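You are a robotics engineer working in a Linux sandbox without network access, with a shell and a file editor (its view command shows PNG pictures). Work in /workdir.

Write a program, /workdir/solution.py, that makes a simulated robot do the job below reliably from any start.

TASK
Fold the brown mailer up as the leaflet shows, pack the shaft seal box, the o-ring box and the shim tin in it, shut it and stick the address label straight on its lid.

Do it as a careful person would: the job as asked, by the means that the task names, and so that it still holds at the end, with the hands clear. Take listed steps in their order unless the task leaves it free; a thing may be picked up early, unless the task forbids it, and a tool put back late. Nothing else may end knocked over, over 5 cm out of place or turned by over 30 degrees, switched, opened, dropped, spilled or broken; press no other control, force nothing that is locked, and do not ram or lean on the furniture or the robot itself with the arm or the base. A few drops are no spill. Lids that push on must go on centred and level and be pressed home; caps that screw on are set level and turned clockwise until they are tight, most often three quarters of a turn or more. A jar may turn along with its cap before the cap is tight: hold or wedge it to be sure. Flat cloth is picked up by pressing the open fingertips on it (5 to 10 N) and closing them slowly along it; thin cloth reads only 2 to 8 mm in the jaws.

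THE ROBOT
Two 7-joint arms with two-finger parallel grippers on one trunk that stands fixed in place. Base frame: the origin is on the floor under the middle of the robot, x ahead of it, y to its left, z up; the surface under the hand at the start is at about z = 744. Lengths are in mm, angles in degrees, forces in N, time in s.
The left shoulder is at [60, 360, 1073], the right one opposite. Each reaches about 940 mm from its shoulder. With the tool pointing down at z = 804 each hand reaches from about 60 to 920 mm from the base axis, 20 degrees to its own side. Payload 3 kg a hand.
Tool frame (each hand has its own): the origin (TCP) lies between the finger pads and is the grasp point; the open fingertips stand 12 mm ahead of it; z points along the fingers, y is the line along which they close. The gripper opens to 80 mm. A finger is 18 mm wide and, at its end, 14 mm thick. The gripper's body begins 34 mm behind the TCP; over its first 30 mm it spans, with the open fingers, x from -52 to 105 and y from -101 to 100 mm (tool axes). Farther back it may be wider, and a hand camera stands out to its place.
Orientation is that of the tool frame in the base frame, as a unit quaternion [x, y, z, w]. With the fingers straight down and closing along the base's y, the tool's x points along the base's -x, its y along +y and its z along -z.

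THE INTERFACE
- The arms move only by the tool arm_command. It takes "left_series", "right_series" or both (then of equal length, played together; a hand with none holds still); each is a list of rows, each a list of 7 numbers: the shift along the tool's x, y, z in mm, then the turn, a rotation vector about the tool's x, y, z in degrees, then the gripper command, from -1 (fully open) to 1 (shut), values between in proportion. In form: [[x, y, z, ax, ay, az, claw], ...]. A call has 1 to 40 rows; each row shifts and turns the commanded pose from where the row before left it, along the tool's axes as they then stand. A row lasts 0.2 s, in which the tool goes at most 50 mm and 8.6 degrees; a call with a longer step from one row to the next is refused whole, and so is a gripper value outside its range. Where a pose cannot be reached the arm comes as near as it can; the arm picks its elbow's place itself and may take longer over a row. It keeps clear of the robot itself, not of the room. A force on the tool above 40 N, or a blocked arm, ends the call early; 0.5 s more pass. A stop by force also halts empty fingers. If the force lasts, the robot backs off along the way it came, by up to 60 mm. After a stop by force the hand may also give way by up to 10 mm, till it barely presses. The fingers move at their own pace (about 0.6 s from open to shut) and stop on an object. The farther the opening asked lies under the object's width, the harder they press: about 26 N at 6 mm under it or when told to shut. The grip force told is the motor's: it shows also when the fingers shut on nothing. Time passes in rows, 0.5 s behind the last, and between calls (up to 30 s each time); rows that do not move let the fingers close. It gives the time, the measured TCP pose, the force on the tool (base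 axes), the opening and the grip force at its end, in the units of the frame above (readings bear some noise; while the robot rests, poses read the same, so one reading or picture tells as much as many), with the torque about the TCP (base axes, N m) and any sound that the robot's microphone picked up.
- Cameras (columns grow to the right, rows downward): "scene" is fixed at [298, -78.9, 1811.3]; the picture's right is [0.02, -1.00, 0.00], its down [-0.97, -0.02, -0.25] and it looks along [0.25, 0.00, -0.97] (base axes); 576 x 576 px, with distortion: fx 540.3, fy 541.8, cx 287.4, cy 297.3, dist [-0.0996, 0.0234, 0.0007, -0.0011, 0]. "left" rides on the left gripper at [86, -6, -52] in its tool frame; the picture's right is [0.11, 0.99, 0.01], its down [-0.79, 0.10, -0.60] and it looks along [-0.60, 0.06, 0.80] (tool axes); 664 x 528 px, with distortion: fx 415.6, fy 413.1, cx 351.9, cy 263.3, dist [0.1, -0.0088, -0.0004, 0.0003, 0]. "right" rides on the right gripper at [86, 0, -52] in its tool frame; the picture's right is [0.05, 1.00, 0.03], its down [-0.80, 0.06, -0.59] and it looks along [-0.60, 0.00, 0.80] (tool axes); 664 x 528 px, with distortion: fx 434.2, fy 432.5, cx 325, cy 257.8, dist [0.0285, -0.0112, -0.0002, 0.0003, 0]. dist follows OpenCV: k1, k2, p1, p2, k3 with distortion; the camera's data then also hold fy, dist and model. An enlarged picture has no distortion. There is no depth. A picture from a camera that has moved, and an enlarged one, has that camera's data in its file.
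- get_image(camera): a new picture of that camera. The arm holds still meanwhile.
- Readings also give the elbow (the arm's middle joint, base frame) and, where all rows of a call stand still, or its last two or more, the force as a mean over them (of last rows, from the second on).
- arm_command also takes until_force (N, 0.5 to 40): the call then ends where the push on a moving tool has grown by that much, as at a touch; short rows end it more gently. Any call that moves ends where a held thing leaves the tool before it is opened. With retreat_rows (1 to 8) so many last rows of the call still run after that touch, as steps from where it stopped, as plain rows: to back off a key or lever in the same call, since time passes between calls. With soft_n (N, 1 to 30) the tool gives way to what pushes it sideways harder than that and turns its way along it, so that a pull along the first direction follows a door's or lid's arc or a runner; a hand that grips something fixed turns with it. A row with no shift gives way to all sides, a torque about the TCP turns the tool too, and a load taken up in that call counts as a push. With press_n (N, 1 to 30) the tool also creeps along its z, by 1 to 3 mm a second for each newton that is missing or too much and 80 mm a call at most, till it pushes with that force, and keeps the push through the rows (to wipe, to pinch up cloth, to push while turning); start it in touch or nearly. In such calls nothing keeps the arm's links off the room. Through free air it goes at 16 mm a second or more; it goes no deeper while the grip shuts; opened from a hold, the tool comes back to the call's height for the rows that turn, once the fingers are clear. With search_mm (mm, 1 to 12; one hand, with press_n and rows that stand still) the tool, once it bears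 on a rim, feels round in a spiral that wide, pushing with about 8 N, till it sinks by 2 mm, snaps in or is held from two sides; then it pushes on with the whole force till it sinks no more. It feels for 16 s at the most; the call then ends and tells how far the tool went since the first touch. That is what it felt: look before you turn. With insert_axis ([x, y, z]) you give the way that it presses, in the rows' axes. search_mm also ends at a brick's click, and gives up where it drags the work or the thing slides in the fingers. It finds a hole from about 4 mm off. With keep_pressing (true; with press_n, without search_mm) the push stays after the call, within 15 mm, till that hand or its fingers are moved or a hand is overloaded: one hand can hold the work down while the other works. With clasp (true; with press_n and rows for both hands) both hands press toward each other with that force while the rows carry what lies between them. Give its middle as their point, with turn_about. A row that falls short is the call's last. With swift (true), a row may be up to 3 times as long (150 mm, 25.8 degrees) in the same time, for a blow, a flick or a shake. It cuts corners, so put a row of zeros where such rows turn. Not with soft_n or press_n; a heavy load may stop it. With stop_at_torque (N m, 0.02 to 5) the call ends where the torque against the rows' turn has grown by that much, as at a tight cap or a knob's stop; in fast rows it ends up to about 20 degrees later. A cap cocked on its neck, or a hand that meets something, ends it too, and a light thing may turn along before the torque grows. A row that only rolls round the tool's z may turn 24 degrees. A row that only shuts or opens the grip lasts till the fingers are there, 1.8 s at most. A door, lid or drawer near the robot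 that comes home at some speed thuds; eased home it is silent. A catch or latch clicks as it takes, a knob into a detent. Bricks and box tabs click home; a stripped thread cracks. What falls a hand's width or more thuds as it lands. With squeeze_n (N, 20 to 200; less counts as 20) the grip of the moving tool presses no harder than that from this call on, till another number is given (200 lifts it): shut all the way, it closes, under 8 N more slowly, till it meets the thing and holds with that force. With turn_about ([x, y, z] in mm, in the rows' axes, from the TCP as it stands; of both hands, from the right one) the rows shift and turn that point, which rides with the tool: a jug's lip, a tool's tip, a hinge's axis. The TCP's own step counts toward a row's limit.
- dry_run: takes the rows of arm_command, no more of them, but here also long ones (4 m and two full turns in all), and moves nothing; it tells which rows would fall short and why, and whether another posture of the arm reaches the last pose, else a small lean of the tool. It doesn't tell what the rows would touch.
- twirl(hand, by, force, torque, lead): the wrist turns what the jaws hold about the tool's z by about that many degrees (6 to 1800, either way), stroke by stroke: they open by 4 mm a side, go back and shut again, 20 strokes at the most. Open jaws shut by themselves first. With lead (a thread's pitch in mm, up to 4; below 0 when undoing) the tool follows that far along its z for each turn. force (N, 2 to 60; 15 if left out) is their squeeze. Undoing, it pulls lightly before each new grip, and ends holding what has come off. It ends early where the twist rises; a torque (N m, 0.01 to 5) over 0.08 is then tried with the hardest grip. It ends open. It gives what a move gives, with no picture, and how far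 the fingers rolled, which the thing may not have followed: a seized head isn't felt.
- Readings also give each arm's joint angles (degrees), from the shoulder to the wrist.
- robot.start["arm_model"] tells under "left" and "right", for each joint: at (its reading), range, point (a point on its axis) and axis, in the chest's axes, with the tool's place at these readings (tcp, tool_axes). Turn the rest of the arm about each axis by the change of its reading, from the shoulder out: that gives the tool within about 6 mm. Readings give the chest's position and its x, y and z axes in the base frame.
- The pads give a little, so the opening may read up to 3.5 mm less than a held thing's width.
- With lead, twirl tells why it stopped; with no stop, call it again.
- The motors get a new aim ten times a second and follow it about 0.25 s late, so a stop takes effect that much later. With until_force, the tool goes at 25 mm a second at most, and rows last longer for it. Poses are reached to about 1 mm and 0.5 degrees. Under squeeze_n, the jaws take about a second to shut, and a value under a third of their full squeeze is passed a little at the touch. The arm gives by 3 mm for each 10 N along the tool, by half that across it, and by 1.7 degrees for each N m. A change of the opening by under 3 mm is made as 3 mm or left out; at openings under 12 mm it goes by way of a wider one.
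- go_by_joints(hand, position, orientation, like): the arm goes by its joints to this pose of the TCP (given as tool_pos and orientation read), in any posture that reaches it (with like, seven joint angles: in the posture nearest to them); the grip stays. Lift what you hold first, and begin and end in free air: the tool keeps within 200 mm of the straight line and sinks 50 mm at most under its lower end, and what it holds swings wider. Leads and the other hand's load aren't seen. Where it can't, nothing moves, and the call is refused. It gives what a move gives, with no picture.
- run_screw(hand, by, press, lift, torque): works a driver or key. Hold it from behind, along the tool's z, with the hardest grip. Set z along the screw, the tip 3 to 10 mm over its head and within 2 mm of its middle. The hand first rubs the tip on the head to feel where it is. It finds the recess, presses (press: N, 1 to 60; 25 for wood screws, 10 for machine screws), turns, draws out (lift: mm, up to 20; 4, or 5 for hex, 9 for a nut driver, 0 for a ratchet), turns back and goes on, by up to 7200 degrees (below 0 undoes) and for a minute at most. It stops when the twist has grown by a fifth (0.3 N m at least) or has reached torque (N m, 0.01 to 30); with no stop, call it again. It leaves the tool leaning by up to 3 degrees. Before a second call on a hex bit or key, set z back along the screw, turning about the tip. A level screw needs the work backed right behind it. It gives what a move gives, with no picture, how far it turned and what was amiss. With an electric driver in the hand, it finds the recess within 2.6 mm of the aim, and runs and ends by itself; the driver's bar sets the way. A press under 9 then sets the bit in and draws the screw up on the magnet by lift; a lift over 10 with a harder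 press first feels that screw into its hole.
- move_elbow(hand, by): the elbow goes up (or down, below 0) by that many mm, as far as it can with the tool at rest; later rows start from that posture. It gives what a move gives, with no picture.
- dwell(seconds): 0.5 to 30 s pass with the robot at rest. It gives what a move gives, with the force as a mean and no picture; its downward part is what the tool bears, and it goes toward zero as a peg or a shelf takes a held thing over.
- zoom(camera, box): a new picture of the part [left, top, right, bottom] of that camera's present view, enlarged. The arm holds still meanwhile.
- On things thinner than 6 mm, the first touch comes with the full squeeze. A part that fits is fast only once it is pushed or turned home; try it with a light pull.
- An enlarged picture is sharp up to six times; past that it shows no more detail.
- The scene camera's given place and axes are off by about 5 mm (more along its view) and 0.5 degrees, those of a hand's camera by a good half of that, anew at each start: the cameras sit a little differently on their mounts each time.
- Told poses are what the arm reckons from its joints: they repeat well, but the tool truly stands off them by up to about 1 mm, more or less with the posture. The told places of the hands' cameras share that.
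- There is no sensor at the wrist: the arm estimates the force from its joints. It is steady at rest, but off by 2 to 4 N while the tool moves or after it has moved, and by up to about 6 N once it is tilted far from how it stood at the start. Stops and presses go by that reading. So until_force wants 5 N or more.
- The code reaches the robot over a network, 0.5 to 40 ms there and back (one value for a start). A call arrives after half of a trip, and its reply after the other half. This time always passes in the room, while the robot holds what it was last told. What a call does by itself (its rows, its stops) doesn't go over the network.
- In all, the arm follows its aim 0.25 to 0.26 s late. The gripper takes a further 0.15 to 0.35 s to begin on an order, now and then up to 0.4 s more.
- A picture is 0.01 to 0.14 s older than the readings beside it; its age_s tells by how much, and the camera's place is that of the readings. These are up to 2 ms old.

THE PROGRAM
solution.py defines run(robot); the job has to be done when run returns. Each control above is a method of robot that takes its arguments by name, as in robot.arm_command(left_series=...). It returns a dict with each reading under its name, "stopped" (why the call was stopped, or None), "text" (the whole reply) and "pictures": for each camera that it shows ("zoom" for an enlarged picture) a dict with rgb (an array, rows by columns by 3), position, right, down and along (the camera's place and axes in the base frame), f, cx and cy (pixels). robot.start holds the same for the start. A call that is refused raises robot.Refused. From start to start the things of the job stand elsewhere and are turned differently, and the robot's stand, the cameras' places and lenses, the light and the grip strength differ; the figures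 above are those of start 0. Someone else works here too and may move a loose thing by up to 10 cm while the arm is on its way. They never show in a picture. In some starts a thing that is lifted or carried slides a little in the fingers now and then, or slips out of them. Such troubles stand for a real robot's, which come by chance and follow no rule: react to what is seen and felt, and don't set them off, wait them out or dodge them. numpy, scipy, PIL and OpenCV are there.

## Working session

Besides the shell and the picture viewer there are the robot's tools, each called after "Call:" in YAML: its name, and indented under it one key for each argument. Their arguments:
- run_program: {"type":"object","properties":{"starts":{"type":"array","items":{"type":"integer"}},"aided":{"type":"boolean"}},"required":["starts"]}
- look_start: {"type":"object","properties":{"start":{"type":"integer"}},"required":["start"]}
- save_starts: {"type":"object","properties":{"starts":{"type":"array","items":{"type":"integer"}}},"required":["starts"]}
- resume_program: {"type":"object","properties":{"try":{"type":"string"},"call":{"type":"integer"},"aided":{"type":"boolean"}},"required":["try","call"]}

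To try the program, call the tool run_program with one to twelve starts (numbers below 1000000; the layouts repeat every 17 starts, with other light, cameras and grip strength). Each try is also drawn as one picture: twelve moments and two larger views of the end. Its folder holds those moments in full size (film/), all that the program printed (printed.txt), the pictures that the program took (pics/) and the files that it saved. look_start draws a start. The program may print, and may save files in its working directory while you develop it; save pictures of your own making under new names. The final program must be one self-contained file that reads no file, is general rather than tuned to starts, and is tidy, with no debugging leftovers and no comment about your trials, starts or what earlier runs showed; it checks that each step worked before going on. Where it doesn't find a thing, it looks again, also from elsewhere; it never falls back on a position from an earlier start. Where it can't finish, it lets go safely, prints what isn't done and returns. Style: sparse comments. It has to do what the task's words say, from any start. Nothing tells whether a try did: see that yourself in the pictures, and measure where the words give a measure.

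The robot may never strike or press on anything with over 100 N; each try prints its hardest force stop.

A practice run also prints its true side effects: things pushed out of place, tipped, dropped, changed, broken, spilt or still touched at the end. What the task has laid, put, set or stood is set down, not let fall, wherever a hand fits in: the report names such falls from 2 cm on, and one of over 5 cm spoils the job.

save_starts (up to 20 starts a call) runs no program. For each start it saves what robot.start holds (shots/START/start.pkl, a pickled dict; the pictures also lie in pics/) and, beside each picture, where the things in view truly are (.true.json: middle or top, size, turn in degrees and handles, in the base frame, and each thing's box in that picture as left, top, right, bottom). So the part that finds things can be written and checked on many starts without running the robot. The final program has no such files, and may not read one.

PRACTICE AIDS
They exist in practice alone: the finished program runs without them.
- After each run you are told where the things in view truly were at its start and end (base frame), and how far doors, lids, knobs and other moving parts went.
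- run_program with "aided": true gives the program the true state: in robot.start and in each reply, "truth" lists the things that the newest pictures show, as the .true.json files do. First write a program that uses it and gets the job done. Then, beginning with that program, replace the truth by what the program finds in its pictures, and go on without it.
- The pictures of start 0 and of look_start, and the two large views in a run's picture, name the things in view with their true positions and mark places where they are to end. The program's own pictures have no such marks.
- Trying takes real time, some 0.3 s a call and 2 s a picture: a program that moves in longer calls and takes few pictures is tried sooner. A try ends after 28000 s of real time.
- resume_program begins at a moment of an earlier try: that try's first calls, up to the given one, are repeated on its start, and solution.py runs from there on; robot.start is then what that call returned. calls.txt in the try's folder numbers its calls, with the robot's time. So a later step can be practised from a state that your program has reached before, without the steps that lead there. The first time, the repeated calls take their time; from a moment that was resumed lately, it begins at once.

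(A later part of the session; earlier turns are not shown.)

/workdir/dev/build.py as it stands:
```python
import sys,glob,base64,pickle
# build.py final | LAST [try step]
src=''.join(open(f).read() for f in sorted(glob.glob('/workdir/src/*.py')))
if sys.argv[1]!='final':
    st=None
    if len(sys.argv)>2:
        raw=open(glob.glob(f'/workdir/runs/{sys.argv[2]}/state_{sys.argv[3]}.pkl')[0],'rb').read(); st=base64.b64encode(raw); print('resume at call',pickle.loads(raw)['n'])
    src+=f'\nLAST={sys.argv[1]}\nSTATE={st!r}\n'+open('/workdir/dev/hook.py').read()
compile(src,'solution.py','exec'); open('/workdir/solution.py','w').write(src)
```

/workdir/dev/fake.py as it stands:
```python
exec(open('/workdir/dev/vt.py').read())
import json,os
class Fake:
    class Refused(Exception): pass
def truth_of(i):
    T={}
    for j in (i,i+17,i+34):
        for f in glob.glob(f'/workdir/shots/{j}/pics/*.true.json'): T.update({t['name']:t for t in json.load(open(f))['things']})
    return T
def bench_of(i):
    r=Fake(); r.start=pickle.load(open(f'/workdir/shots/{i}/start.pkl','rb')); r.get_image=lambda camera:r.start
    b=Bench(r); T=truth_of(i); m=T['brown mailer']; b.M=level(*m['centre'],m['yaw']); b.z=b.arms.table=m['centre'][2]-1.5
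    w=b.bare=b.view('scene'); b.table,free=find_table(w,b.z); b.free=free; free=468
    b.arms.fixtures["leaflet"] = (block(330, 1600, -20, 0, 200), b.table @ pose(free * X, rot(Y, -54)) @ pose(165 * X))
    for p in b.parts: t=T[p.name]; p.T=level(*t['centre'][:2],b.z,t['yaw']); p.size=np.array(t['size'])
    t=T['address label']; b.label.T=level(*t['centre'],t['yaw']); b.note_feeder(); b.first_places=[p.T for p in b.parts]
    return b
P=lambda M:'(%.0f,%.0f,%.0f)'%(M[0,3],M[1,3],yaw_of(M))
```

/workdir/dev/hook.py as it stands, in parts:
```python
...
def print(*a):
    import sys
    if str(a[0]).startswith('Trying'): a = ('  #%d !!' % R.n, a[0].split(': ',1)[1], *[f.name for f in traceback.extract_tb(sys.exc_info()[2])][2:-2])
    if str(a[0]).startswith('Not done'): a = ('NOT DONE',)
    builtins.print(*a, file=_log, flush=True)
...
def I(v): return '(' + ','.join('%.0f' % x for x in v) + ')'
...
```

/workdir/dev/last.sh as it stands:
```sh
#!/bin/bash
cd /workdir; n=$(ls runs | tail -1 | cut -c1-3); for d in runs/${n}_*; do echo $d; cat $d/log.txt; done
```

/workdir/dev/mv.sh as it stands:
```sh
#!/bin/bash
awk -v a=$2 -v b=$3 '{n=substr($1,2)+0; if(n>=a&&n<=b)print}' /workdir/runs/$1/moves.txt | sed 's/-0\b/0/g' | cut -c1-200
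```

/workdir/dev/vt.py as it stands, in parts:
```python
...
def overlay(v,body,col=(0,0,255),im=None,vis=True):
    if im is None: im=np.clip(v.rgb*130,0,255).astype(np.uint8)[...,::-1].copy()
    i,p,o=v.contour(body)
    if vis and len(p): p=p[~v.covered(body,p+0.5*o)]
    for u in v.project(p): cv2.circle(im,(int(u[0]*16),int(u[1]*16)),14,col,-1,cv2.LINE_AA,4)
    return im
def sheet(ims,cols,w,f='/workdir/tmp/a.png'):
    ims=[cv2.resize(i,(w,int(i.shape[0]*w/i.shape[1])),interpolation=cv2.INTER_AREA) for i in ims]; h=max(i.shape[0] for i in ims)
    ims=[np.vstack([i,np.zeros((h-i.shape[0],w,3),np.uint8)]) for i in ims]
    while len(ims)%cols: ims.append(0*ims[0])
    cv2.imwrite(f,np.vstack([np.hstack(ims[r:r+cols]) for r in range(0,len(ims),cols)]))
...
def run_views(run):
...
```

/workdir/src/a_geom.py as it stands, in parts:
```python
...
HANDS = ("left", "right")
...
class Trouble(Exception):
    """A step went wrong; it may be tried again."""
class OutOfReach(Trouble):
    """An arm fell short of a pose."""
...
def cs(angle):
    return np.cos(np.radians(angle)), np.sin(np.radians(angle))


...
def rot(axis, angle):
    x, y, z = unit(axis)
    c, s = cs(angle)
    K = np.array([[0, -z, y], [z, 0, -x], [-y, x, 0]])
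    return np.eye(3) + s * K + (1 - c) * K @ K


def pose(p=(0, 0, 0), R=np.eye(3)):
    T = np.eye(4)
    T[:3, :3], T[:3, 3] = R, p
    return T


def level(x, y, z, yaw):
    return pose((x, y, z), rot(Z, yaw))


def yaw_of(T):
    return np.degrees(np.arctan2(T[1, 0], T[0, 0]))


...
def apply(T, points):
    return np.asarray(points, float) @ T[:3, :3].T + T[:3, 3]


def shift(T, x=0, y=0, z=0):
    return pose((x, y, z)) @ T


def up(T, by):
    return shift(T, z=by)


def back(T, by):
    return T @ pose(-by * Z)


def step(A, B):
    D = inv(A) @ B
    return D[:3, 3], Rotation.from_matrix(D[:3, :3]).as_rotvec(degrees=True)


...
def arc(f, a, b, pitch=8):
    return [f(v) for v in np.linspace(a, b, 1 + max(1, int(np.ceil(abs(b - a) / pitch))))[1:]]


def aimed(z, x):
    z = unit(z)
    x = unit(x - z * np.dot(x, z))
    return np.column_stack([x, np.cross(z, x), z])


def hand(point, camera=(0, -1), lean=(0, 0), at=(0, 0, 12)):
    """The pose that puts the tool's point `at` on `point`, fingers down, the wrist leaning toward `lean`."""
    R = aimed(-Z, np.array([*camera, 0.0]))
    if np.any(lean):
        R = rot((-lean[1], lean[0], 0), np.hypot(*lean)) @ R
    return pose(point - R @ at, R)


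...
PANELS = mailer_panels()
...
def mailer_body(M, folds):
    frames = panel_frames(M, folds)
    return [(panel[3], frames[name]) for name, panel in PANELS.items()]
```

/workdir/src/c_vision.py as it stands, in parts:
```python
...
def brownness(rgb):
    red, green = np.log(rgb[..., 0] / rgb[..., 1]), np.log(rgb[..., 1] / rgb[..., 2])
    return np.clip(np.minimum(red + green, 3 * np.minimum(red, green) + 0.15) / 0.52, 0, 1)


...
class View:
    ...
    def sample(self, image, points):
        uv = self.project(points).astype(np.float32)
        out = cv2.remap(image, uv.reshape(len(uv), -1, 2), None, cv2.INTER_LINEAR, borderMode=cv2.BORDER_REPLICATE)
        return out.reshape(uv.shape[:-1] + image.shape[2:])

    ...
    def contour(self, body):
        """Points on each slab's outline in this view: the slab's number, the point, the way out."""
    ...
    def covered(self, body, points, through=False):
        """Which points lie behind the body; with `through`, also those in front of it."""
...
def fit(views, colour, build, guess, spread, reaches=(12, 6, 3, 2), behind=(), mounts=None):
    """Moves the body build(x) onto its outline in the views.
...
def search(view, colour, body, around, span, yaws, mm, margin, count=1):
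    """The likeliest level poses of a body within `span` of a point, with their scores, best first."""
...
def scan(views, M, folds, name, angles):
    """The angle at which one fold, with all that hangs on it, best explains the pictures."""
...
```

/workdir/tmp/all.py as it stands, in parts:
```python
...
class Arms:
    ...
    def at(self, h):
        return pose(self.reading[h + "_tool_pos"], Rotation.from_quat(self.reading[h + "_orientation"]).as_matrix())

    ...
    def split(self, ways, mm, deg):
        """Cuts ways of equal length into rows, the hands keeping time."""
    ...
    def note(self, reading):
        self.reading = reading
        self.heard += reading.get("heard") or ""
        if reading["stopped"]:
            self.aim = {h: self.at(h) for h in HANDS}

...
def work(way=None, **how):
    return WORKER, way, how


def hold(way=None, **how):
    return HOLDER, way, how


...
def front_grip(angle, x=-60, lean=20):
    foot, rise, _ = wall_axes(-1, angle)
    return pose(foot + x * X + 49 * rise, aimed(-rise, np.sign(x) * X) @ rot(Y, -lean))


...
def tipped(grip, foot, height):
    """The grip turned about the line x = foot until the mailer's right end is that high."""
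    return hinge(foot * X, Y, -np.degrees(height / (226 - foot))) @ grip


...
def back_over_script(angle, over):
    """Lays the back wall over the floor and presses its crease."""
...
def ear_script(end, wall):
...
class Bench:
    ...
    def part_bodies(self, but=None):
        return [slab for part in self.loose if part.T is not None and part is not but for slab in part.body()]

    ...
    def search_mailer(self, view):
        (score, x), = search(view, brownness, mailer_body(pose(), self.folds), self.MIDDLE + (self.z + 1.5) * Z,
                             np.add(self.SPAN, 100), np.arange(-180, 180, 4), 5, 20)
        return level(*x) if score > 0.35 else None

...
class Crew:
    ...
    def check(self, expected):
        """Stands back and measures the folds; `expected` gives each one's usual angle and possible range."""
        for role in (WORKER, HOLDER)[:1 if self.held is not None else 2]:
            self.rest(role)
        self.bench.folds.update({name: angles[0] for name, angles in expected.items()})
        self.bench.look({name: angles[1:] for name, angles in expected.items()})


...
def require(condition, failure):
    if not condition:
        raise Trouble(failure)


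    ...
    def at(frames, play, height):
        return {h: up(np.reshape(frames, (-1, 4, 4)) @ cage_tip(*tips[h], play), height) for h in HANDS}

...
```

```bash
cd /workdir && for f in $(grep -l "^loose" runs/*/printed.txt runs/*/log.txt 2>/dev/null | tail -3); do echo $f; grep -E "^(up|p90|p150|x|near|pinch|press|loose|open)" $f | tail -13 | cut -c1-190; done; dev/mv.sh 070_start14 217 225
```

```text
runs/051_start14/log.txt
x t342 M[500 -59 746] y-89 t0 | l[-97.9 -19.7 23.2] f[2 1 2] g60 r[54.4 -58.3 36.8] f[-1 -5 11] g3 | F=90 Lo=90 Lt=99 Li=57 Ro=90 Rt=80 Ri=99 eLF=90 eLB=90
x t343 M[500 -57 746] y-89 t0 | l[-105.2 -20.8 23.4] f[9 -2 -2] g61 r[52.2 -58.4 36.7] f[-8 -1 10] g3 | F=90 Lo=89 Lt=98 Li=63 Ro=90 Rt=80 Ri=99 eLF=90 eLB=90
near t344 M[500 -56 746] y-89 t0 | l[-98.6 -20.9 23.9] f[9 -3 -2] g45 r[51.7 -58.4 37. ] f[-10 1 8] g3 | F=90 B=89 Lo=89 Lt=97 Li=64 Ro=90 Rt=80 Ri=99 eLF=90 eLB=90
near t345 M[500 -55 746] y-89 t0 | l[-91.1 -20.7 23.8] f[6 0 1] g29 r[51.5 -58.3 36.9] f[-10 1 10] g3 | F=90 B=89 Lo=89 Lt=96 Li=65 Ro=90 Rt=80 Ri=99 eLF=90 eLB=90
pinch t347 M[501 -59 746] y-90 t0 | l[-90.1 -19.3 25.5] f[-1 0 5] g9 r[54.6 -58.3 36.8] f[-3 -2 7] g3 | F=90 B=89 Lo=90 Lt=69 Li=111 Ro=90 Rt=80 Ri=99 eLF=90 eLB=90
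loose t348 M[501 -59 746] y-90 t0 | l[-91.2 -19.9 23.4] f[1 -1 1] g13 r[54.6 -58.3 36.8] f[-1 -4 9] g3 | F=90 B=89 Lo=90 Lt=69 Li=109 Ro=90 Rt=80 Ri=99 eLF=90 eLB=90
open t353 M[501 -60 746] y-90 t0 | l[-91.2 -20.8 119.6] f[-1 0 -1] g40 r[54.8 -58.2 36.8] f[-2 -4 10] g3 | F=90 Lo=90 Lt=70 Li=109 Ro=90 Rt=80 Ri=99 eLF=90 eLB=90
runs/052_start14/log.txt
up t335 M[501 -60 746] y-90 t0 | l[-137.9 -9.2 106. ] f[-1 -2 -1] g60 r[54.7 -57.7 36.8] f[-2 -4 10] g3 | F=90 Lo=88 Lt=4 Li=3 Ro=90 Rt=80 Ri=99 eLF=89 eLB=89
p90 t338 M[501 -60 746] y-90 t0 | l[-81.8 -9.6 68.1] f[0 -1 1] g60 r[54.9 -57.6 36.8] f[-2 -2 6] g3 | F=90 Lo=90 Lt=76 Li=12 Ro=90 Rt=80 Ri=99 eLF=90 eLB=90
p150 t340 M[501 -60 746] y-90 t0 | l[-96.3 -10.4 33.7] f[1 -3 2] g60 r[54.7 -57.9 36.8] f[-2 -4 10] g3 | F=90 Lo=90 Lt=99 Li=50 Ro=90 Rt=80 Ri=99 eLF=90 eLB=90
x t341 M[500 -57 746] y-89 t0 | l[-105.1 -20.9 23.6] f[8 -1 -2] g61 r[52.8 -58.4 36.8] f[-5 -2 9] g3 | F=90 Lo=89 Lt=98 Li=63 Ro=90 Rt=80 Ri=99 eLF=90 eLB=90
near t342 M[500 -56 746] y-89 t0 | l[-98.2 -21.2 23.6] f[6 -1 0] g45 r[51.8 -58.4 36.8] f[-9 -1 9] g3 | F=90 B=89 Lo=89 Lt=98 Li=64 Ro=90 Rt=80 Ri=99 eLF=90 eLB=90
near t344 M[500 -56 746] y-89 t0 | l[-89.7 -20.9 23.7] f[6 -1 0] g29 r[52.1 -58.4 36.9] f[-10 -1 10] g3 | F=90 B=89 Lo=89 Lt=97 Li=64 Ro=90 Rt=80 Ri=99 eLF=90 eLB=90
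pinch t345 M[501 -59 746] y-90 t0 | l[-90.9 -20. 25.1] f[-1 1 4] g9 r[54.1 -58.3 36.8] f[-3 -2 10] g3 | F=90 B=88 Lo=90 Lt=76 Li=104 Ro=90 Rt=80 Ri=99 eLF=90 eLB=90
press t347 M[501 -59 746] y-90 t0 | l[-90.5 -19.8 25. ] f[-6 -6 24] g9 r[54.2 -58.5 36.8] f[-3 -3 12] g3 | F=90 B=88 Lo=90 Lt=77 Li=104 Ro=90 Rt=80 Ri=99 eLF=90 eLB=90
loose t348 M[501 -59 746] y-90 t0 | l[-91.1 -20.5 19.1] f[-1 -2 10] g15 r[54.3 -58.4 36.8] f[-3 -3 12] g3 | F=90 B=89 Lo=90 Lt=91 Li=88 Ro=90 Rt=80 Ri=99 eLF=90 eLB=90 ['heard: click click']
open t351 M[500 -60 746] y-90 t0 | l[-91. -19.9 120.2] f[0 0 0] g40 r[54.6 -58.5 36.7] f[0 -4 13] g3 | F=90 Lo=90 Lt=91 Li=88 Ro=90 Rt=80 Ri=99 eLF=90 eLB=90
pinch t358 M[500 -60 746] y-90 t0 | l[-44.7 96.5 205.2] f[0 0 1] g3 r[54.5 -58.7 36.6] f[-2 -6 12] g3 | F=90 B=89 lid=-14 Li=88 Ro=90 Rt=80 Ri=99 eLF=90
#217  l(-56,-59,36) f(0,-3,9) g3 j36 R(90,-19,22) f(4,-5,15) g9 j59 M(0,0,0)/0 t0 
#218  l(-56,-59,36) f(0,-3,10) g3 j36 R(89,-19,22) f(-2,-2,13) g15 j59 M(0,0,0)/0 t0 rR68 iR108
#219  l(-56,-59,36) f(0,-3,8) g3 j36 R(90,-20,24) f(-3,0,-3) g9 j59 M(0,0,1)/0 t1 iR112
#220  l(-56,-59,36) f(-1,-2,8) g3 j36 R(90,-19,22) f(1,-2,11) g9 j59 M(0,0,0)/0 t0 
#221  l(-56,-59,36) f(0,-3,8) g3 j36 R(90,-19,22) f(-3,-2,8) g15 j59 M(0,0,0)/0 t0 B83 iR108
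#222  l(-56,-59,36) f(1,-3,8) g3 j36 R(91,-20,29) f(-3,1,-2) g15 j58 M(0,0,0)/0 t0 rR64 iR112
#223  l(-56,-59,36) f(1,-3,8) g3 j36 R(90,-20,29) f(-2,1,-1) g40 j58 M(0,0,0)/0 t0 rR57 iR101
#224  l(-56,-59,36) f(0,-3,8) g3 j35 R(91,-19,121) f(-1,0,0) g40 j57 M(0,0,0)/0 t0 feR86 beR81 sR51 rR38 iR68
#225  L(-56,-59,37) f(-1,-1,0) g3 j35 r(90,-20,120) f(-1,-1,0) g40 j57 M(0,0,0)/0 t0 
```

```bash
cd /workdir && cat > tmp/t7.py <<'EOF'
exec(open('/workdir/dev/fake.py').read())
V,d=run_views(sys.argv[1]); ims=[]
for n in eval(sys.argv[2]):
    L=[l for l in d['looks'] if l['n']==n][0]; views=[V[v['n']] for v in L['views']]
    folds={**L['folds'],**L['true']}
    ims+=[overlay(v,mailer_body(L['M'],folds)) for v in views]
sheet(ims,3,430)
EOF
OMP_NUM_THREADS=1 python3 tmp/t7.py 070_start14 83,201
```

```text
(no output)
```

View /workdir/tmp/a.png

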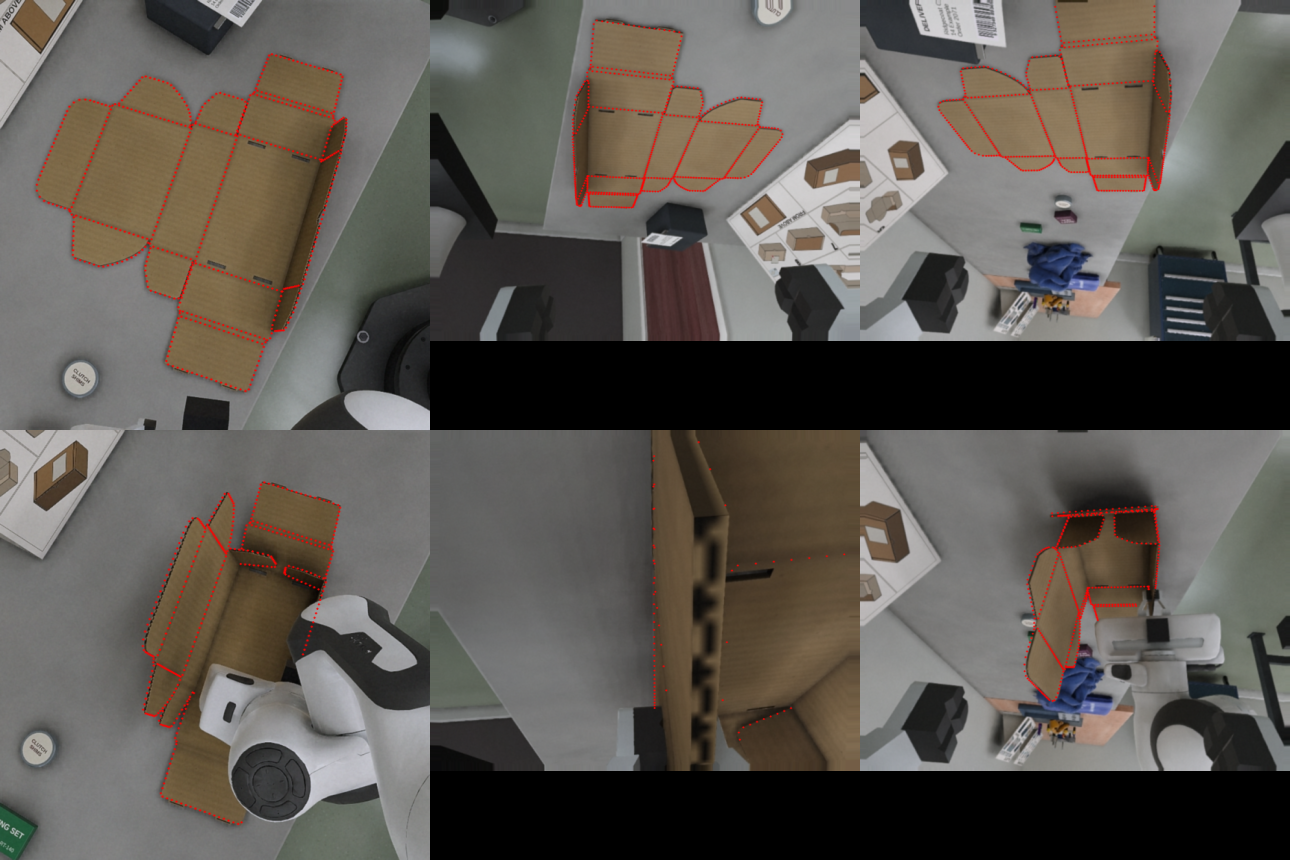

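```bash
cd /workdir && cat > tmp/t8.py <<'EOF'
exec(open('/workdir/dev/fake.py').read())
def scan2(views, M, folds, name, angles):
    moving = [name]
    for other, panel in PANELS.items():
        if panel[0] in moving: moving.append(other)
    out_=[]
    for i, angle in enumerate(angles):
        body = mailer_body(M, {**folds, name: angle}); a=b=c=d=0
        for view in views:
            _, points, out = view.contour([part for part, other in zip(body, PANELS) if other in moving])
            if len(points):
                rgb = view.sample(view.rgb, points[:, None] + np.arange(-4.5, 4, 1.5)[:, None] * out[:, None])
                contrast = np.abs(np.log(rgb[:, 2:] / rgb[:, :-2])).max((1, 2))
                shown = ~view.covered(body, points + 0.5 * out)
                a += (shown * (np.clip(contrast / 0.25, 0, 1) - 0.5)).sum(); c+=shown.sum(); d+=len(shown)
                b += (brownness(rgb[:, :2]).max(1) < 0.4).sum()
        out_.append((angle,a,b,c,d))
    print(np.round(out_).astype(int).T)
V,d=run_views('070_start14')
L=[l for l in d['looks'] if l['n']==83][0]; views=[V[v['n']] for v in L['views']]
scan2(views,L['M'],L['folds'],'front',np.arange(50,110,5))
print([ (v.camera, v.sample(v.rgb, apply(L['M'],[[0,0,0.]]))) for v in views])
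sheet([cv2.cvtColor((brownness(v.rgb)*255).astype(np.uint8),cv2.COLOR_GRAY2BGR) for v in views],3,330)
EOF
OMP_NUM_THREADS=1 python3 tmp/t8.py
```

```text
[[ 50  55  60  65  70  75  80  85  90  95 100 105]
 [-17  -9  -1   7  98 129 111  47  99 183 105  57]
 [223 211 200 180 118   0   9  31  47  40  12   0]
 [289 289 289 289 289 291 292 294 298 399 384 382]
 [438 438 438 438 438 438 438 438 438 438 438 438]]
[('scene', array([[0.9, 0.8, 0.5]], dtype=float32)), ('left', array([[1. , 0.8, 0.6]], dtype=float32)), ('right', array([[1.1, 0.9, 0.7]], dtype=float32))]
```

View /workdir/tmp/a.png

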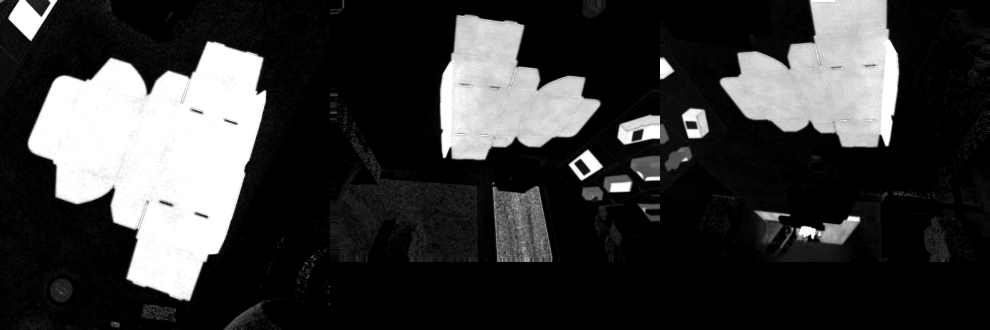

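```bash
cd /workdir && dev/ed <<'EOF'
@@@
                rgb = view.sample(view.rgb, points[:, None] + np.arange(-4.5, 4, 1.5)[:, None] * out[:, None])
...
                scores[i] -= (brownness(rgb[:, :2]).max(1) < 0.4).sum()
===
                rgb = view.sample(view.rgb, points[:, None] + np.arange(-4.5, 5, 1.5)[:, None] * out[:, None])
                contrast = np.abs(np.log(rgb[:, 3:-1] / rgb[:, 1:-3])).max((1, 2))
                shown, free = ~view.covered(body, points + 0.5 * out), ~view.covered(body, points + 4 * out, True)
                brown = brownness(rgb) > 0.45
                scores[i] += (shown * (np.clip(contrast / 0.25, 0, 1) - 0.5)).sum()
                scores[i] -= 1.5 * (~brown[:, :3].any(1) | free & brown[:, -2:].all(1)).sum()
@@@
        folds = dict(self.folds)
        for name, (low, high) in doubtful.items():
...
        self.folds.update(best[2])
===
        spread = [3 if abs(folds[name]) > 3 else 0.6 for name in names]
        x, share, count = fit(views, brownness, build, [*M[:2, 3], yaw_of(M), *folds.values()], [20, 20, 10, *spread],
                              behind=[*self.part_bodies(), *self.arms.fixtures.values()])
        return share * min(1, count / 80), level(x[0], x[1], self.z + 1.5, x[2]), dict(zip(names, x[3:]))

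    def explain(self, views, M, doubtful):
        """Fits the mailer as it should be, and again if other angles of the doubtful folds look likelier."""
        first = share, M, folds = self.fit_mailer(views, M, self.folds)
        for name, (low, high) in doubtful.items():
            angle = scan(views, M, folds, name, np.r_[folds[name], np.arange(low, high, 4)])
            if abs(angle - folds[name]) > 5:
                folds = {**folds, name: angle}
        second = first if folds is first[2] else self.fit_mailer(views, M, folds)
        return second if second[0] > share - 0.015 else first

    def look(self, doubtful=()):
        """Brings the mailer's pose and folds up to date; `doubtful` gives ranges for folds that may be far off."""
        views = [self.view(camera, apply(self.M, (0, 60, 0))) for camera in self.mounts]
        fits = [self.explain(views, self.M, dict(doubtful))]
        if fits[0][0] < 0.75:
            views.append(self.view("scene"))
            loose = {name: (angle - 40, angle + 41) for name, angle in self.folds.items() if abs(angle) > 3}
            for start in (fits[0][1], self.search_mailer(views[-1])):
                if start is not None:
                    fits.append(self.explain(views, start, {**loose, **dict(doubtful)}))
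        share, M, folds = max(fits, key=lambda found: found[0])
        if share < 0.45:
            raise Trouble("the mailer is not seen as expected")
        self.M = M
        self.folds.update(folds)
@@@
    def fit_mailer(self, views, M, doubtful):
===
    def fit_mailer(self, views, M, folds):
@@@
def _(old, b, doubtful=None):
===
def _(old, b, doubtful=()):
@@@
    def lift(angle, clear=0):
...
            work(arc(lift, 95, 40, 6) + [lift(40, 24), up(lift(40, 24), 70)]), hold(up(press, 110))]
===
    def lift(angle, clear=0):
        c, s = cs(np.interp(angle, [30, 80], [58, 35]))
        R = aimed((-s, 0, -c), -Y) @ rot(Z, -np.interp(angle, [0, 20, 90, 100], [0, 25, 90, 100]))
        point = 59 * Y + rot(X, angle) @ [np.interp(angle, [30, 80], [135, 124]) + clear, 133, -1.5]
        return pose(point - R @ [0, -40, -2], R)

    press, grip = hand((-15, -10, 1.5)), front_grip(front)
    return [work(up(lift(19, 50), 110), gap=80, far=True), work(lift(19, 50)),
            hold(tipped(grip, -226, 110), deg=4), work(lift(19), mm=20), hold(up(grip, 1), deg=3),
            hold(gap=50, rest=4), hold(back(grip, 60), mm=15, free=True),
            hold([up(hand((-60, -30, 0), (-1, -1)), 130), up(press, 120)], gap=80),
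            hold(up(press, 25)), hold(up(press, -5), mm=4),
            work(arc(lift, 19, 98, 6), rest=10),
            work(arc(lift, 98, 40, 6) + [lift(40, 35), up(lift(40, 45), 70)]), hold(up(press, 110))]
@@@
def press_down(T):
    return [hold([up(T, 60), up(T, 12)]), hold(up(T, -7), mm=5)]
===
def press_down(T):
    return [hold([up(T, 60), up(T, 8)]), hold(up(T, -6), mm=3)]
@@@
155 if folds["back"] < 65 else 160
===
166 if folds["back"] < 65 else 170
@@@
back_over_script(42, 155)
===
back_over_script(42, 166)
@@@
    crew.check({"back": (88, 20, 125), "lid": (9, -15, 50), "front": (folds["front"], 40, 110)})
    require(78 < folds["back"] < 100, "the back wall does not stand")
===
    folds.update({("back ear", side): -16 for side in (1, -1)})
    crew.check({"back": (94, 20, 125), "lid": (4, -15, 50), "front": (folds["front"], 40, 110)})
    require(85 < folds["back"] < 108, "the back wall does not stand")
@@@
40 * (c * X + s * inward) + 36 * rise
===
40 * (c * X + s * inward) + (33 - 3 * end) * rise
@@@
        if folds[name, side] < 65:
            crew.play(ear_script(end, wall))
===
        if folds[name, side] < 65:
            crew.play(ear_script(end, wall))
@@@
(1, "back ear", 88)):
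===
(1, "back ear", min(folds["back"], 90))):
@@@
        while any(paths.values()):
...
        return len(path)
===
        intended, stops = dict(self.aim), 0
        while any(paths.values()):
            done = self.play({h: path[:40] for h, path in paths.items()}, options)
            intended.update({h: path[done - 1] for h, path in paths.items()})
            paths = {h: path[done:] for h, path in paths.items()}
            while self.reading["stopped"]:
                stops += 1
                if stops > 3:
                    raise Trouble("an arm is blocked")
                self.play({h: path[:38] + path[-1:] * 2 for h, path in
                           self.split({h: [T] for h, T in intended.items()}, 2, 2).items()}, options)

    def play(self, paths, options):
        """Sends one call and tells how many of its rows are done."""
        def off(h, T):
            return np.abs(np.concatenate(step(self.at(h), T))).max()

        series = {}
        for h, path in paths.items():
            series[h + "_series"] = [np.r_[np.concatenate(step(A, B)), 1 - self.gap[h] / 40].tolist()
                                     for A, B in zip([self.aim[h]] + path, path)]
        self.note(self.robot.arm_command(**series, **options))
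        if self.reading["stopped"]:
            row = re.search(r"row (\d+)", self.reading["stopped"])
            return min(max(1, int(row[1]) - 1), len(path)) if row else len(path)
        short = [h for h in paths if h + " hand out of reach" in self.reading["text"]]
        self.aim.update({h: self.at(h) if h in short else path[-1] for h, path in paths.items()})
        if any(off(h, paths[h][-1]) > 8 for h in short):
            raise OutOfReach("a pose was out of reach")
        return len(path)
@@@
import cv2
import numpy as np
===
import re

import cv2
import numpy as np
EOF
grep -h -o "[^\"]*out of reach[^\"]*" runs/0[0-6]*/log.txt runs/0[0-6]*/printed.txt 2>/dev/null | head -3 | cut -c1-400; grep -h "STOP\|stopped" runs/0[0-6]*/log.txt | sed 's/[0-9]\+/N/g' | grep -o "stopped [^;]*" | sort | uniq -c | sort -rn | head; dev/mv.sh 070_start2 230 231;  OMP_NUM_THREADS=1 python3 dev/kin.py 14,2 2
```

```text
a75        t25 M[516, -57, 746] y-80 t0 | l[20.6 10.   5.3] f[-1.5  5.8 15.1] g80 r[ 28.2 -94.9  45.4] f[-1.7  0.1 -0.9] g0 | F=1 ['right hand out of reach, approached as far as the arm can: row 1 (row 1: the arm would meet the other arm; short by 3.0 mm and 0.0 degrees)']
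above      t11 M[518, -5, 746] y-85 t0 | l[ -0.2 -24.9  21.2] f[-1.4 -1.5  1.1] g80 r[ 26.7 244.6  47.9] f[-1.1 -0.4  1.2] g80 |  ['right hand out of reach, approached as far as the arm can: row 12 (row 12: the arm would meet the other arm; short by 19.0 mm and 0.0 degrees)']
SHORT ['right hand out of reach, approached as far as the arm can: row 12 (row 12: the arm is stretched; short by 7.0 mm and 0.0 degrees)']
     33 stopped in row N (right hand): the force on the tool passed its limit at N N (the readings are from after the stop)
     10 stopped in row N (left hand): the force on the tool passed its limit at N N (the readings are from after the stop)
      9 stopped in row N (left hand): the force on the tool changed by as much as was asked
      8 stopped in row N (right hand): the force on the tool changed by as much as was asked
      7 stopped in row N (right hand): the force on the tool passed its limit at N N (the readings are from after the stop) (hand on the other arm)
      6 stopped in row N (left hand): the arm was blocked (arm near the other arm)
      3 stopped in row N (left hand): the force on the tool passed its limit at N N (the readings are from after the stop) (hand on the other arm)
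      3 stopped in row N (left hand): the arm was blocked (forearm on the other arm)
      1 stopped in row N (right hand): the held thing left the tool
      1 stopped in row N (right hand): the arm was blocked (forearm on the other arm)
#230  l(-95,181,30) f(0,0,0) g80 j54 R(15,-10,1) f(3,-4,16) g80 j48 M(5,-7,0)/0 t0 
#231  L(-106,30,149) f(0,1,0) g80 j22 r(15,-10,1) f(2,-3,16) g80 j48 M(5,-7,0)/0 t0 
14 t183 [1]a[2]a
2 t163 [1][2]a
```

```bash
cd /workdir && dev/ed <<'EOF'
@@@
        intended, stops = dict(self.aim), 0
...
2, 2).items()}, options)
===
        intended, stops = dict(self.aim), 0
        while any(paths.values()):
            done = self.play({h: path[:40] for h, path in paths.items()}, options)
            intended.update({h: path[done - 1] for h, path in paths.items() if h in ways})
            paths = {h: path[done:] for h, path in paths.items()}
            if self.reading["stopped"]:
                stops += 1
                if stops > 3 or "arm" in self.reading["stopped"]:
                    raise Trouble("an arm is blocked")
                # A stop slackens both hands: creep back to where they were, then go on.
                count = 1 + len(next(iter(paths.values())))
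                pace = np.where(np.arange(count) < 3, 2.5, 49)
                paths = self.split({h: [T] + paths[h] if h in ways else [T] * count for h, T in intended.items()},
                                   pace, pace.clip(0, 8.5))
@@@
[(h, I(r[h+'_joint angles'])) for h in HANDS if h+' hand out of reach' in r['text']])
===
[(h, I(r[h+'_joint angles']), r['text'].split(h+' hand out of reach')[1].split('\n')[0].split('(',1)[-1][-90:]) for h in HANDS if h+' hand out of reach' in r['text']])
@@@
np.abs(e).max() > 2 or np.abs(es).max() > 2
===
np.abs(e).max() > 3 or np.abs(es[not t.period:]).max() > 3
EOF
python3 dev/build.py 12 070_start14 2
```

```text
resume at call 86
```

Call:
resume_program:
  try: "070_start14"
  call: 86
  aided: true

```text
start 14: the program ran to its end; ended at 336 s after 121 calls; force stops 1, the hardest at 40 N; side effects: none; picture: runs/071_start14/film.png
truly, at the start (base frame, mm): brown mailer middle [509.0, -57.0, 746.0], turned -81.0 degrees; shaft seal box middle [648.0, 323.0, 754.0], turned 12.0 degrees; brown mailer inside top [512.0, -56.0, 747.0], turned -81.0 degrees; o-ring box middle [796.0, 110.0, 752.0], turned 170.0 degrees; shim tin middle [636.0, 228.0, 753.0], turned 161.0 degrees; address label middle [618.0, -300.0, 819.0], turned -106.0 degrees; label feeder middle [656.0, -311.0, 782.0], turned -106.0 degrees; brown mailer right inner wall middle [539.0, -249.0, 746.0], turned to 0.0 degrees (shut 90.0, open 0.0); brown mailer right wall top middle [533.0, -215.0, 746.0], turned to 0.0 degrees (shut 90.0, open 0.0); brown mailer right outer wall middle [528.0, -180.0, 746.0], turned to -0.0 degrees (shut 90.0, open 0.0); brown mailer right back ear middle [615.0, -158.0, 746.0], turned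 to 0.0 degrees (shut 90.0, open 0.0); brown mailer right front ear middle [439.0, -186.0, 746.0], turned to -0.0 degrees (shut 90.0, open 0.0); brown mailer right lid wing middle [703.0, -133.0, 746.0], turned to 0.0 degrees (shut 90.0, open 0.0); brown mailer back wall middle [598.0, -43.0, 746.0], turned to -0.0 degrees (shut 90.0, open 0.0); brown mailer left inner wall middle [478.0, 135.0, 746.0], turned to 0.0 degrees (shut 90.0, open 0.0); brown mailer front wall middle [419.0, -71.0, 746.0], turned to 0.0 degrees (shut 90.0, open 0.0)
truly, at the end (base frame, mm): brown mailer middle [493.0, -26.0, 752.0], turned -108.0 degrees; shaft seal box middle [648.0, 323.0, 754.0], turned 12.0 degrees; brown mailer inside top [497.0, -27.0, 753.0], turned -108.0 degrees; o-ring box middle [781.0, 420.0, 752.0], turned 170.0 degrees; shim tin middle [636.0, 228.0, 753.0], turned 161.0 degrees; address label middle [618.0, -300.0, 819.0], turned -106.0 degrees; brown mailer left front ear middle [468.0, 104.0, 787.0], turned to -0.0 degrees (shut 90.0, open 0.0); brown mailer right inner wall middle [433.0, -211.0, 753.0], turned to 1.1 degrees (shut 90.0, open 0.0); brown mailer left inner wall middle [552.0, 159.0, 752.0], turned to -0.0 degrees (shut 90.0, open 0.0); label feeder middle [656.0, -311.0, 782.0], turned -106.0 degrees; brown mailer left wall top middle [542.0, 126.0, 752.0], turned to -0.0 degrees (shut 90.0, open 0.0); brown mailer right wall top middle [444.0, -178.0, 752.0], turned to 1.0 degrees (shut 90.0, open 0.0); brown mailer left outer wall middle [531.0, 93.0, 752.0], turned to 0.1 degrees (shut 90.0, open 0.0); brown mailer right front ear middle [396.0, -117.0, 787.0], turned to 0.4 degrees (shut 90.0, open 0.0); brown mailer right outer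 wall middle [454.0, -145.0, 752.0], turned to 0.3 degrees (shut 90.0, open 0.0); brown mailer right back ear middle [542.0, -164.0, 747.0], turned to 0.9 degrees (shut 90.0, open 0.0)
truly, parts that move: brown mailer right inner wall turns from 90 (shut) to 0 (open) degrees: 0 at the start, -0.1 to 2.8 on the way, 1.1 at the end; brown mailer right wall top turns from 90 (shut) to 0 (open) degrees: 0 at the start, -0.1 to 3.3 on the way, 1 at the end; brown mailer right outer wall turns from 90 (shut) to 0 (open) degrees: -0 at the start, -0 to 2.1 on the way, 0.3 at the end; brown mailer right back ear turns from 90 (shut) to 0 (open) degrees: 0 at the start, 0 to 0.9 on the way, 0.9 at the end; brown mailer right front ear turns from 90 (shut) to 0 (open) degrees: -0 at the start, -0 to 0.4 on the way, 0.4 at the end; brown mailer right lid wing turns from 90 (shut) to 0 (open) degrees: 0 at the start, 0 to 0.2 on the way, 0.2 at the end; brown mailer back wall turns from 90 (shut) to 0 (open) degrees: -0 at the start, -0 to 10.8 on the way, 6.7 at the end; brown mailer left inner wall turns from 90 (shut) to 0 (open) degrees: 0 at the start, 0 to 0 on the way, -0 at the end
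```

```bash
cd /workdir && dev/last.sh | cut -c1-220
```

```text
runs/071_start14
[2] #88 t138 
  #88 route (490,-46,-90) -> (500,-20,-105)
  #91 look 0.65,0.67,0.96,0.69,0.96
  #120 look 0.31,0.66,0.37,0.72,0.36,0.72 ERR[-0.7 -0.1 -0. ] t5 moved(5,-1,-1) B0
  #124 !! the back wall did not come up
  #126 look 0.66,0.72,0.72 ERR[-0.6 -0.1 -0. ] t5
  #130 route (499,-23,-106) -> (499,-23,-106)
  #133 look 0.73,0.78,0.78 ERR[-0.5 -0.1  0. ] t5 F80/74! B1/6!
  #139 look 0.75 ERR[-0.6 -0.3 -0.1] t5 F81/75! B1/6!
  #160 look 0.32,0.69,0.39,0.75,0.39,0.75 ERR[-0.6  0.1 -0. ] t5 moved(3,-1,-1) B1
  #164 !! the back wall did not come up
  #166 look 0.69,0.75,0.75 ERR[-0.5  0.1 -0. ] t5
  #170 route (496,-24,-107) -> (496,-24,-107)
  #173 look 0.75,0.79,0.79 ERR[-0.3  0.1  0. ] t5 F80/74! B1/6!
  #179 look 0.76 ERR[ 0.  -0.6  0.2] t4 F80/75! B1/6!
  #193 STOP row 8 (right hand): 40 N 
  #201 look 0.32,0.68,0.39,0.73,0.39,0.73 ERR[-0.5 -0.2 -0.1] t6 moved(3,-1,-1) B1
  #205 !! the back wall did not come up
NOT DONE
end #207 t336 cpu 26 real 304
```

```bash
cd /workdir && dev/mv.sh 071_start14 103 118; OMP_NUM_THREADS=1 python3 tmp/t7.py 071_start14 133,
```

```text
#103  L(-153,170,176) f(-3,1,2) g80 j57 r(57,-69,37) f(-1,-1,0) g3 j17 M(1,0,0)/0 t0 
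#104 go_by_joints L(-153,169,176) f(-3,1,2) g80 j42 r(57,-69,37) f(-2,-1,-1) g3 j17 M(0,0,0)/0 t0 
#105  L(-154,170,66) f(-3,1,2) g80 j32 r(57,-69,37) f(0,-3,0) g3 j17 M(0,-1,0)/0 t0 
#106  l(-154,169,65) f(-2,0,2) g80 j32 R(71,-69,77) f(-2,-2,-1) g3 j16 M(6,-1,49)/0 t15 F70 sR2 rR2 iR2
#107  L(-104,169,66) f(-3,1,2) g80 j32 r(71,-69,76) f(-2,-2,-1) g3 j16 M(6,-1,49)/0 t15 
#108  l(-104,169,66) f(-4,1,2) g80 j32 R(57,-69,38) f(0,1,0) g3 j20 M(1,0,10)/0 t9 F83 wL3
#109  l(-104,170,65) f(-2,1,1) g80 j32 R(57,-69,38) f(0,-2,1) g50 j21 M(1,-1,10)/-1 t9 F74
#110  l(-103,170,65) f(-2,1,1) g80 j32 R(78,-84,92) f(-1,-1,-2) g50 j26 M(2,0,10)/-1 t8 
#111  l(-104,170,65) f(-3,1,1) g80 j32 R(15,-10,122) f(-2,-1,2) g80 j49 M(3,-2,9)/-1 t8 
#112  l(-103,170,66) f(-3,2,0) g80 j32 R(15,-10,27) f(0,-1,2) g80 j45 M(4,-2,9)/-1 t8 
#113  l(-104,169,65) f(-3,2,-1) g80 j32 R(15,-9,2) f(2,-2,14) g80 j43 M(4,-2,0)/-1 t0 B10 L5 wL12
#114  L(-121,3,118) f(-2,0,2) g80 j42 r(15,-9,2) f(2,-2,14) g80 j43 M(4,-2,0)/-1 t0 B6
#115  L(-150,135,170) f(-4,0,1) g80 j46 r(15,-9,2) f(1,-2,13) g80 j43 M(4,-2,0)/-1 t0 
#116  l(-149,135,170) f(-2,2,2) g80 j46 R(15,-10,111) f(-1,-2,0) g80 j49 M(4,-1,5)/-1 t5 wL17
#117  L(-260,-87,312) f(-1,-2,0) g80 j28 r(15,-10,111) f(-2,-2,0) g80 j49 M(4,-1,5)/-1 t5 
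#118 go_by_joints L(-261,-88,311) f(0,-1,2) g80 j28 r(15,-10,111) f(1,-1,1) g80 j49 M(4,-1,5)/-1 t5 
```

View /workdir/tmp/a.png

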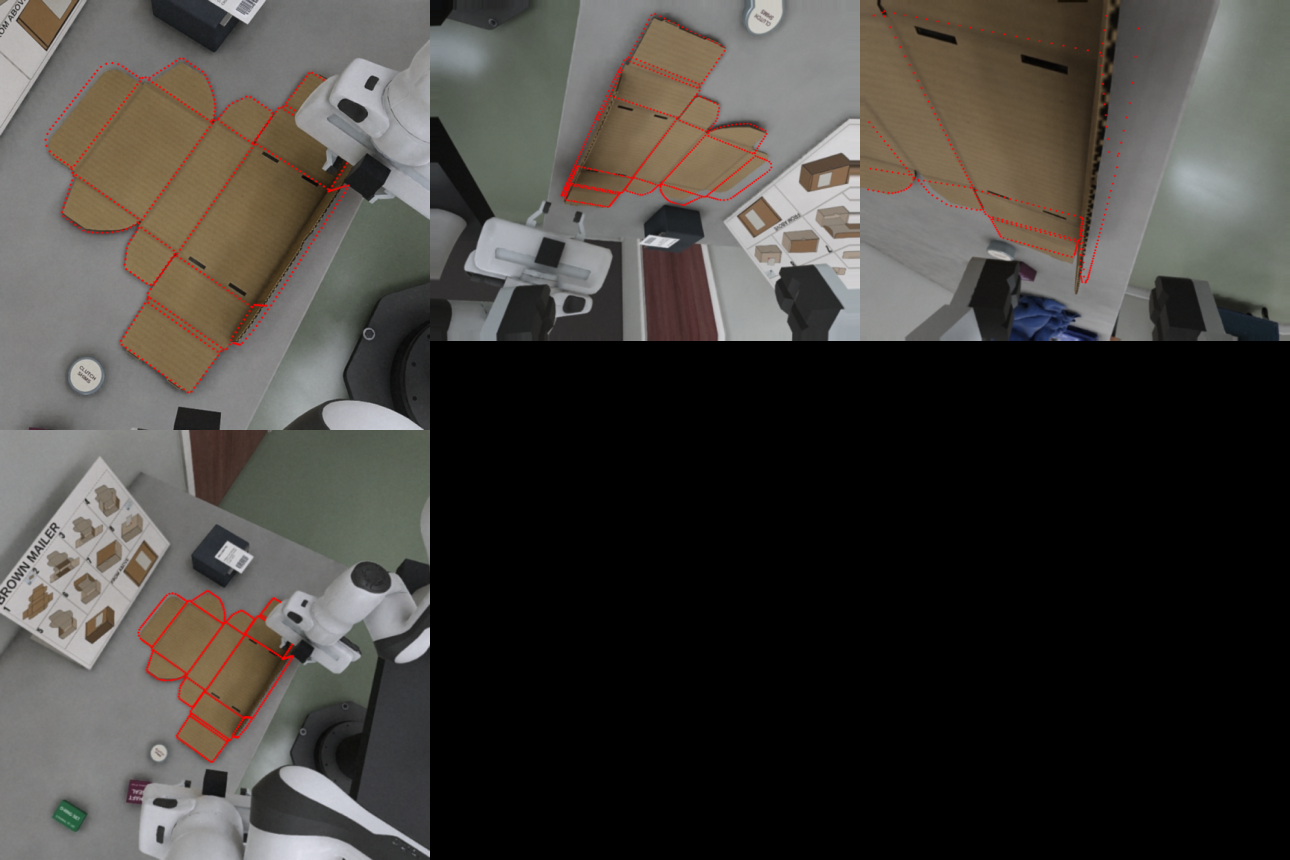

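```bash
cd /workdir && dev/ed <<'EOF'
@@@
[np.interp(angle, [30, 80], [135, 124]) + clear, 133, -1.5]
===
[np.interp(angle, [20, 70], [68, 56]) + clear, 196, -1.5]
@@@
    return [work(up(lift(19, 50), 110), gap=80, far=True), work(lift(19, 50)),
            hold(tipped(grip, -226, 110), deg=4), work(lift(19), mm=20), hold(up(grip, 1), deg=3),
===
    return [work(up(lift(13, 50), 110), gap=80, far=True), work(shift(lift(13, 50), y=25)),
            hold(tipped(grip, -226, 130), deg=4), work([lift(13, 35), lift(13)], mm=20), hold(up(grip, 1), deg=3),
@@@
arc(lift, 19, 98, 6)
===
arc(lift, 13, 104, 6)
@@@
arc(lift, 98, 40, 6) + [lift(40, 35), up(lift(40, 45), 70)]
===
arc(lift, 104, 40, 6) + [lift(40, 40), up(lift(40, 50), 70)]
EOF
python3 dev/build.py 12 070_start14 2;  OMP_NUM_THREADS=1 python3 dev/kin.py 14,2,0,4 2
```

```text
resume at call 86
14 t214 [1]a[2]aaar2
2 t168 [1][2]ar2
0 t125 [1][2]aaFAIL an arm has no room to move [('raise_back_wall', 1490), ('play', 1368)]
4 t132 [1]
    miss30 rT (167,-82,145) cam(5,9) z(0,0) q(30,-24,22,174,19,27,-103)[2]aaFAIL an arm has no room to move [('raise_back_wall', 1490), ('play', 1368)]
```

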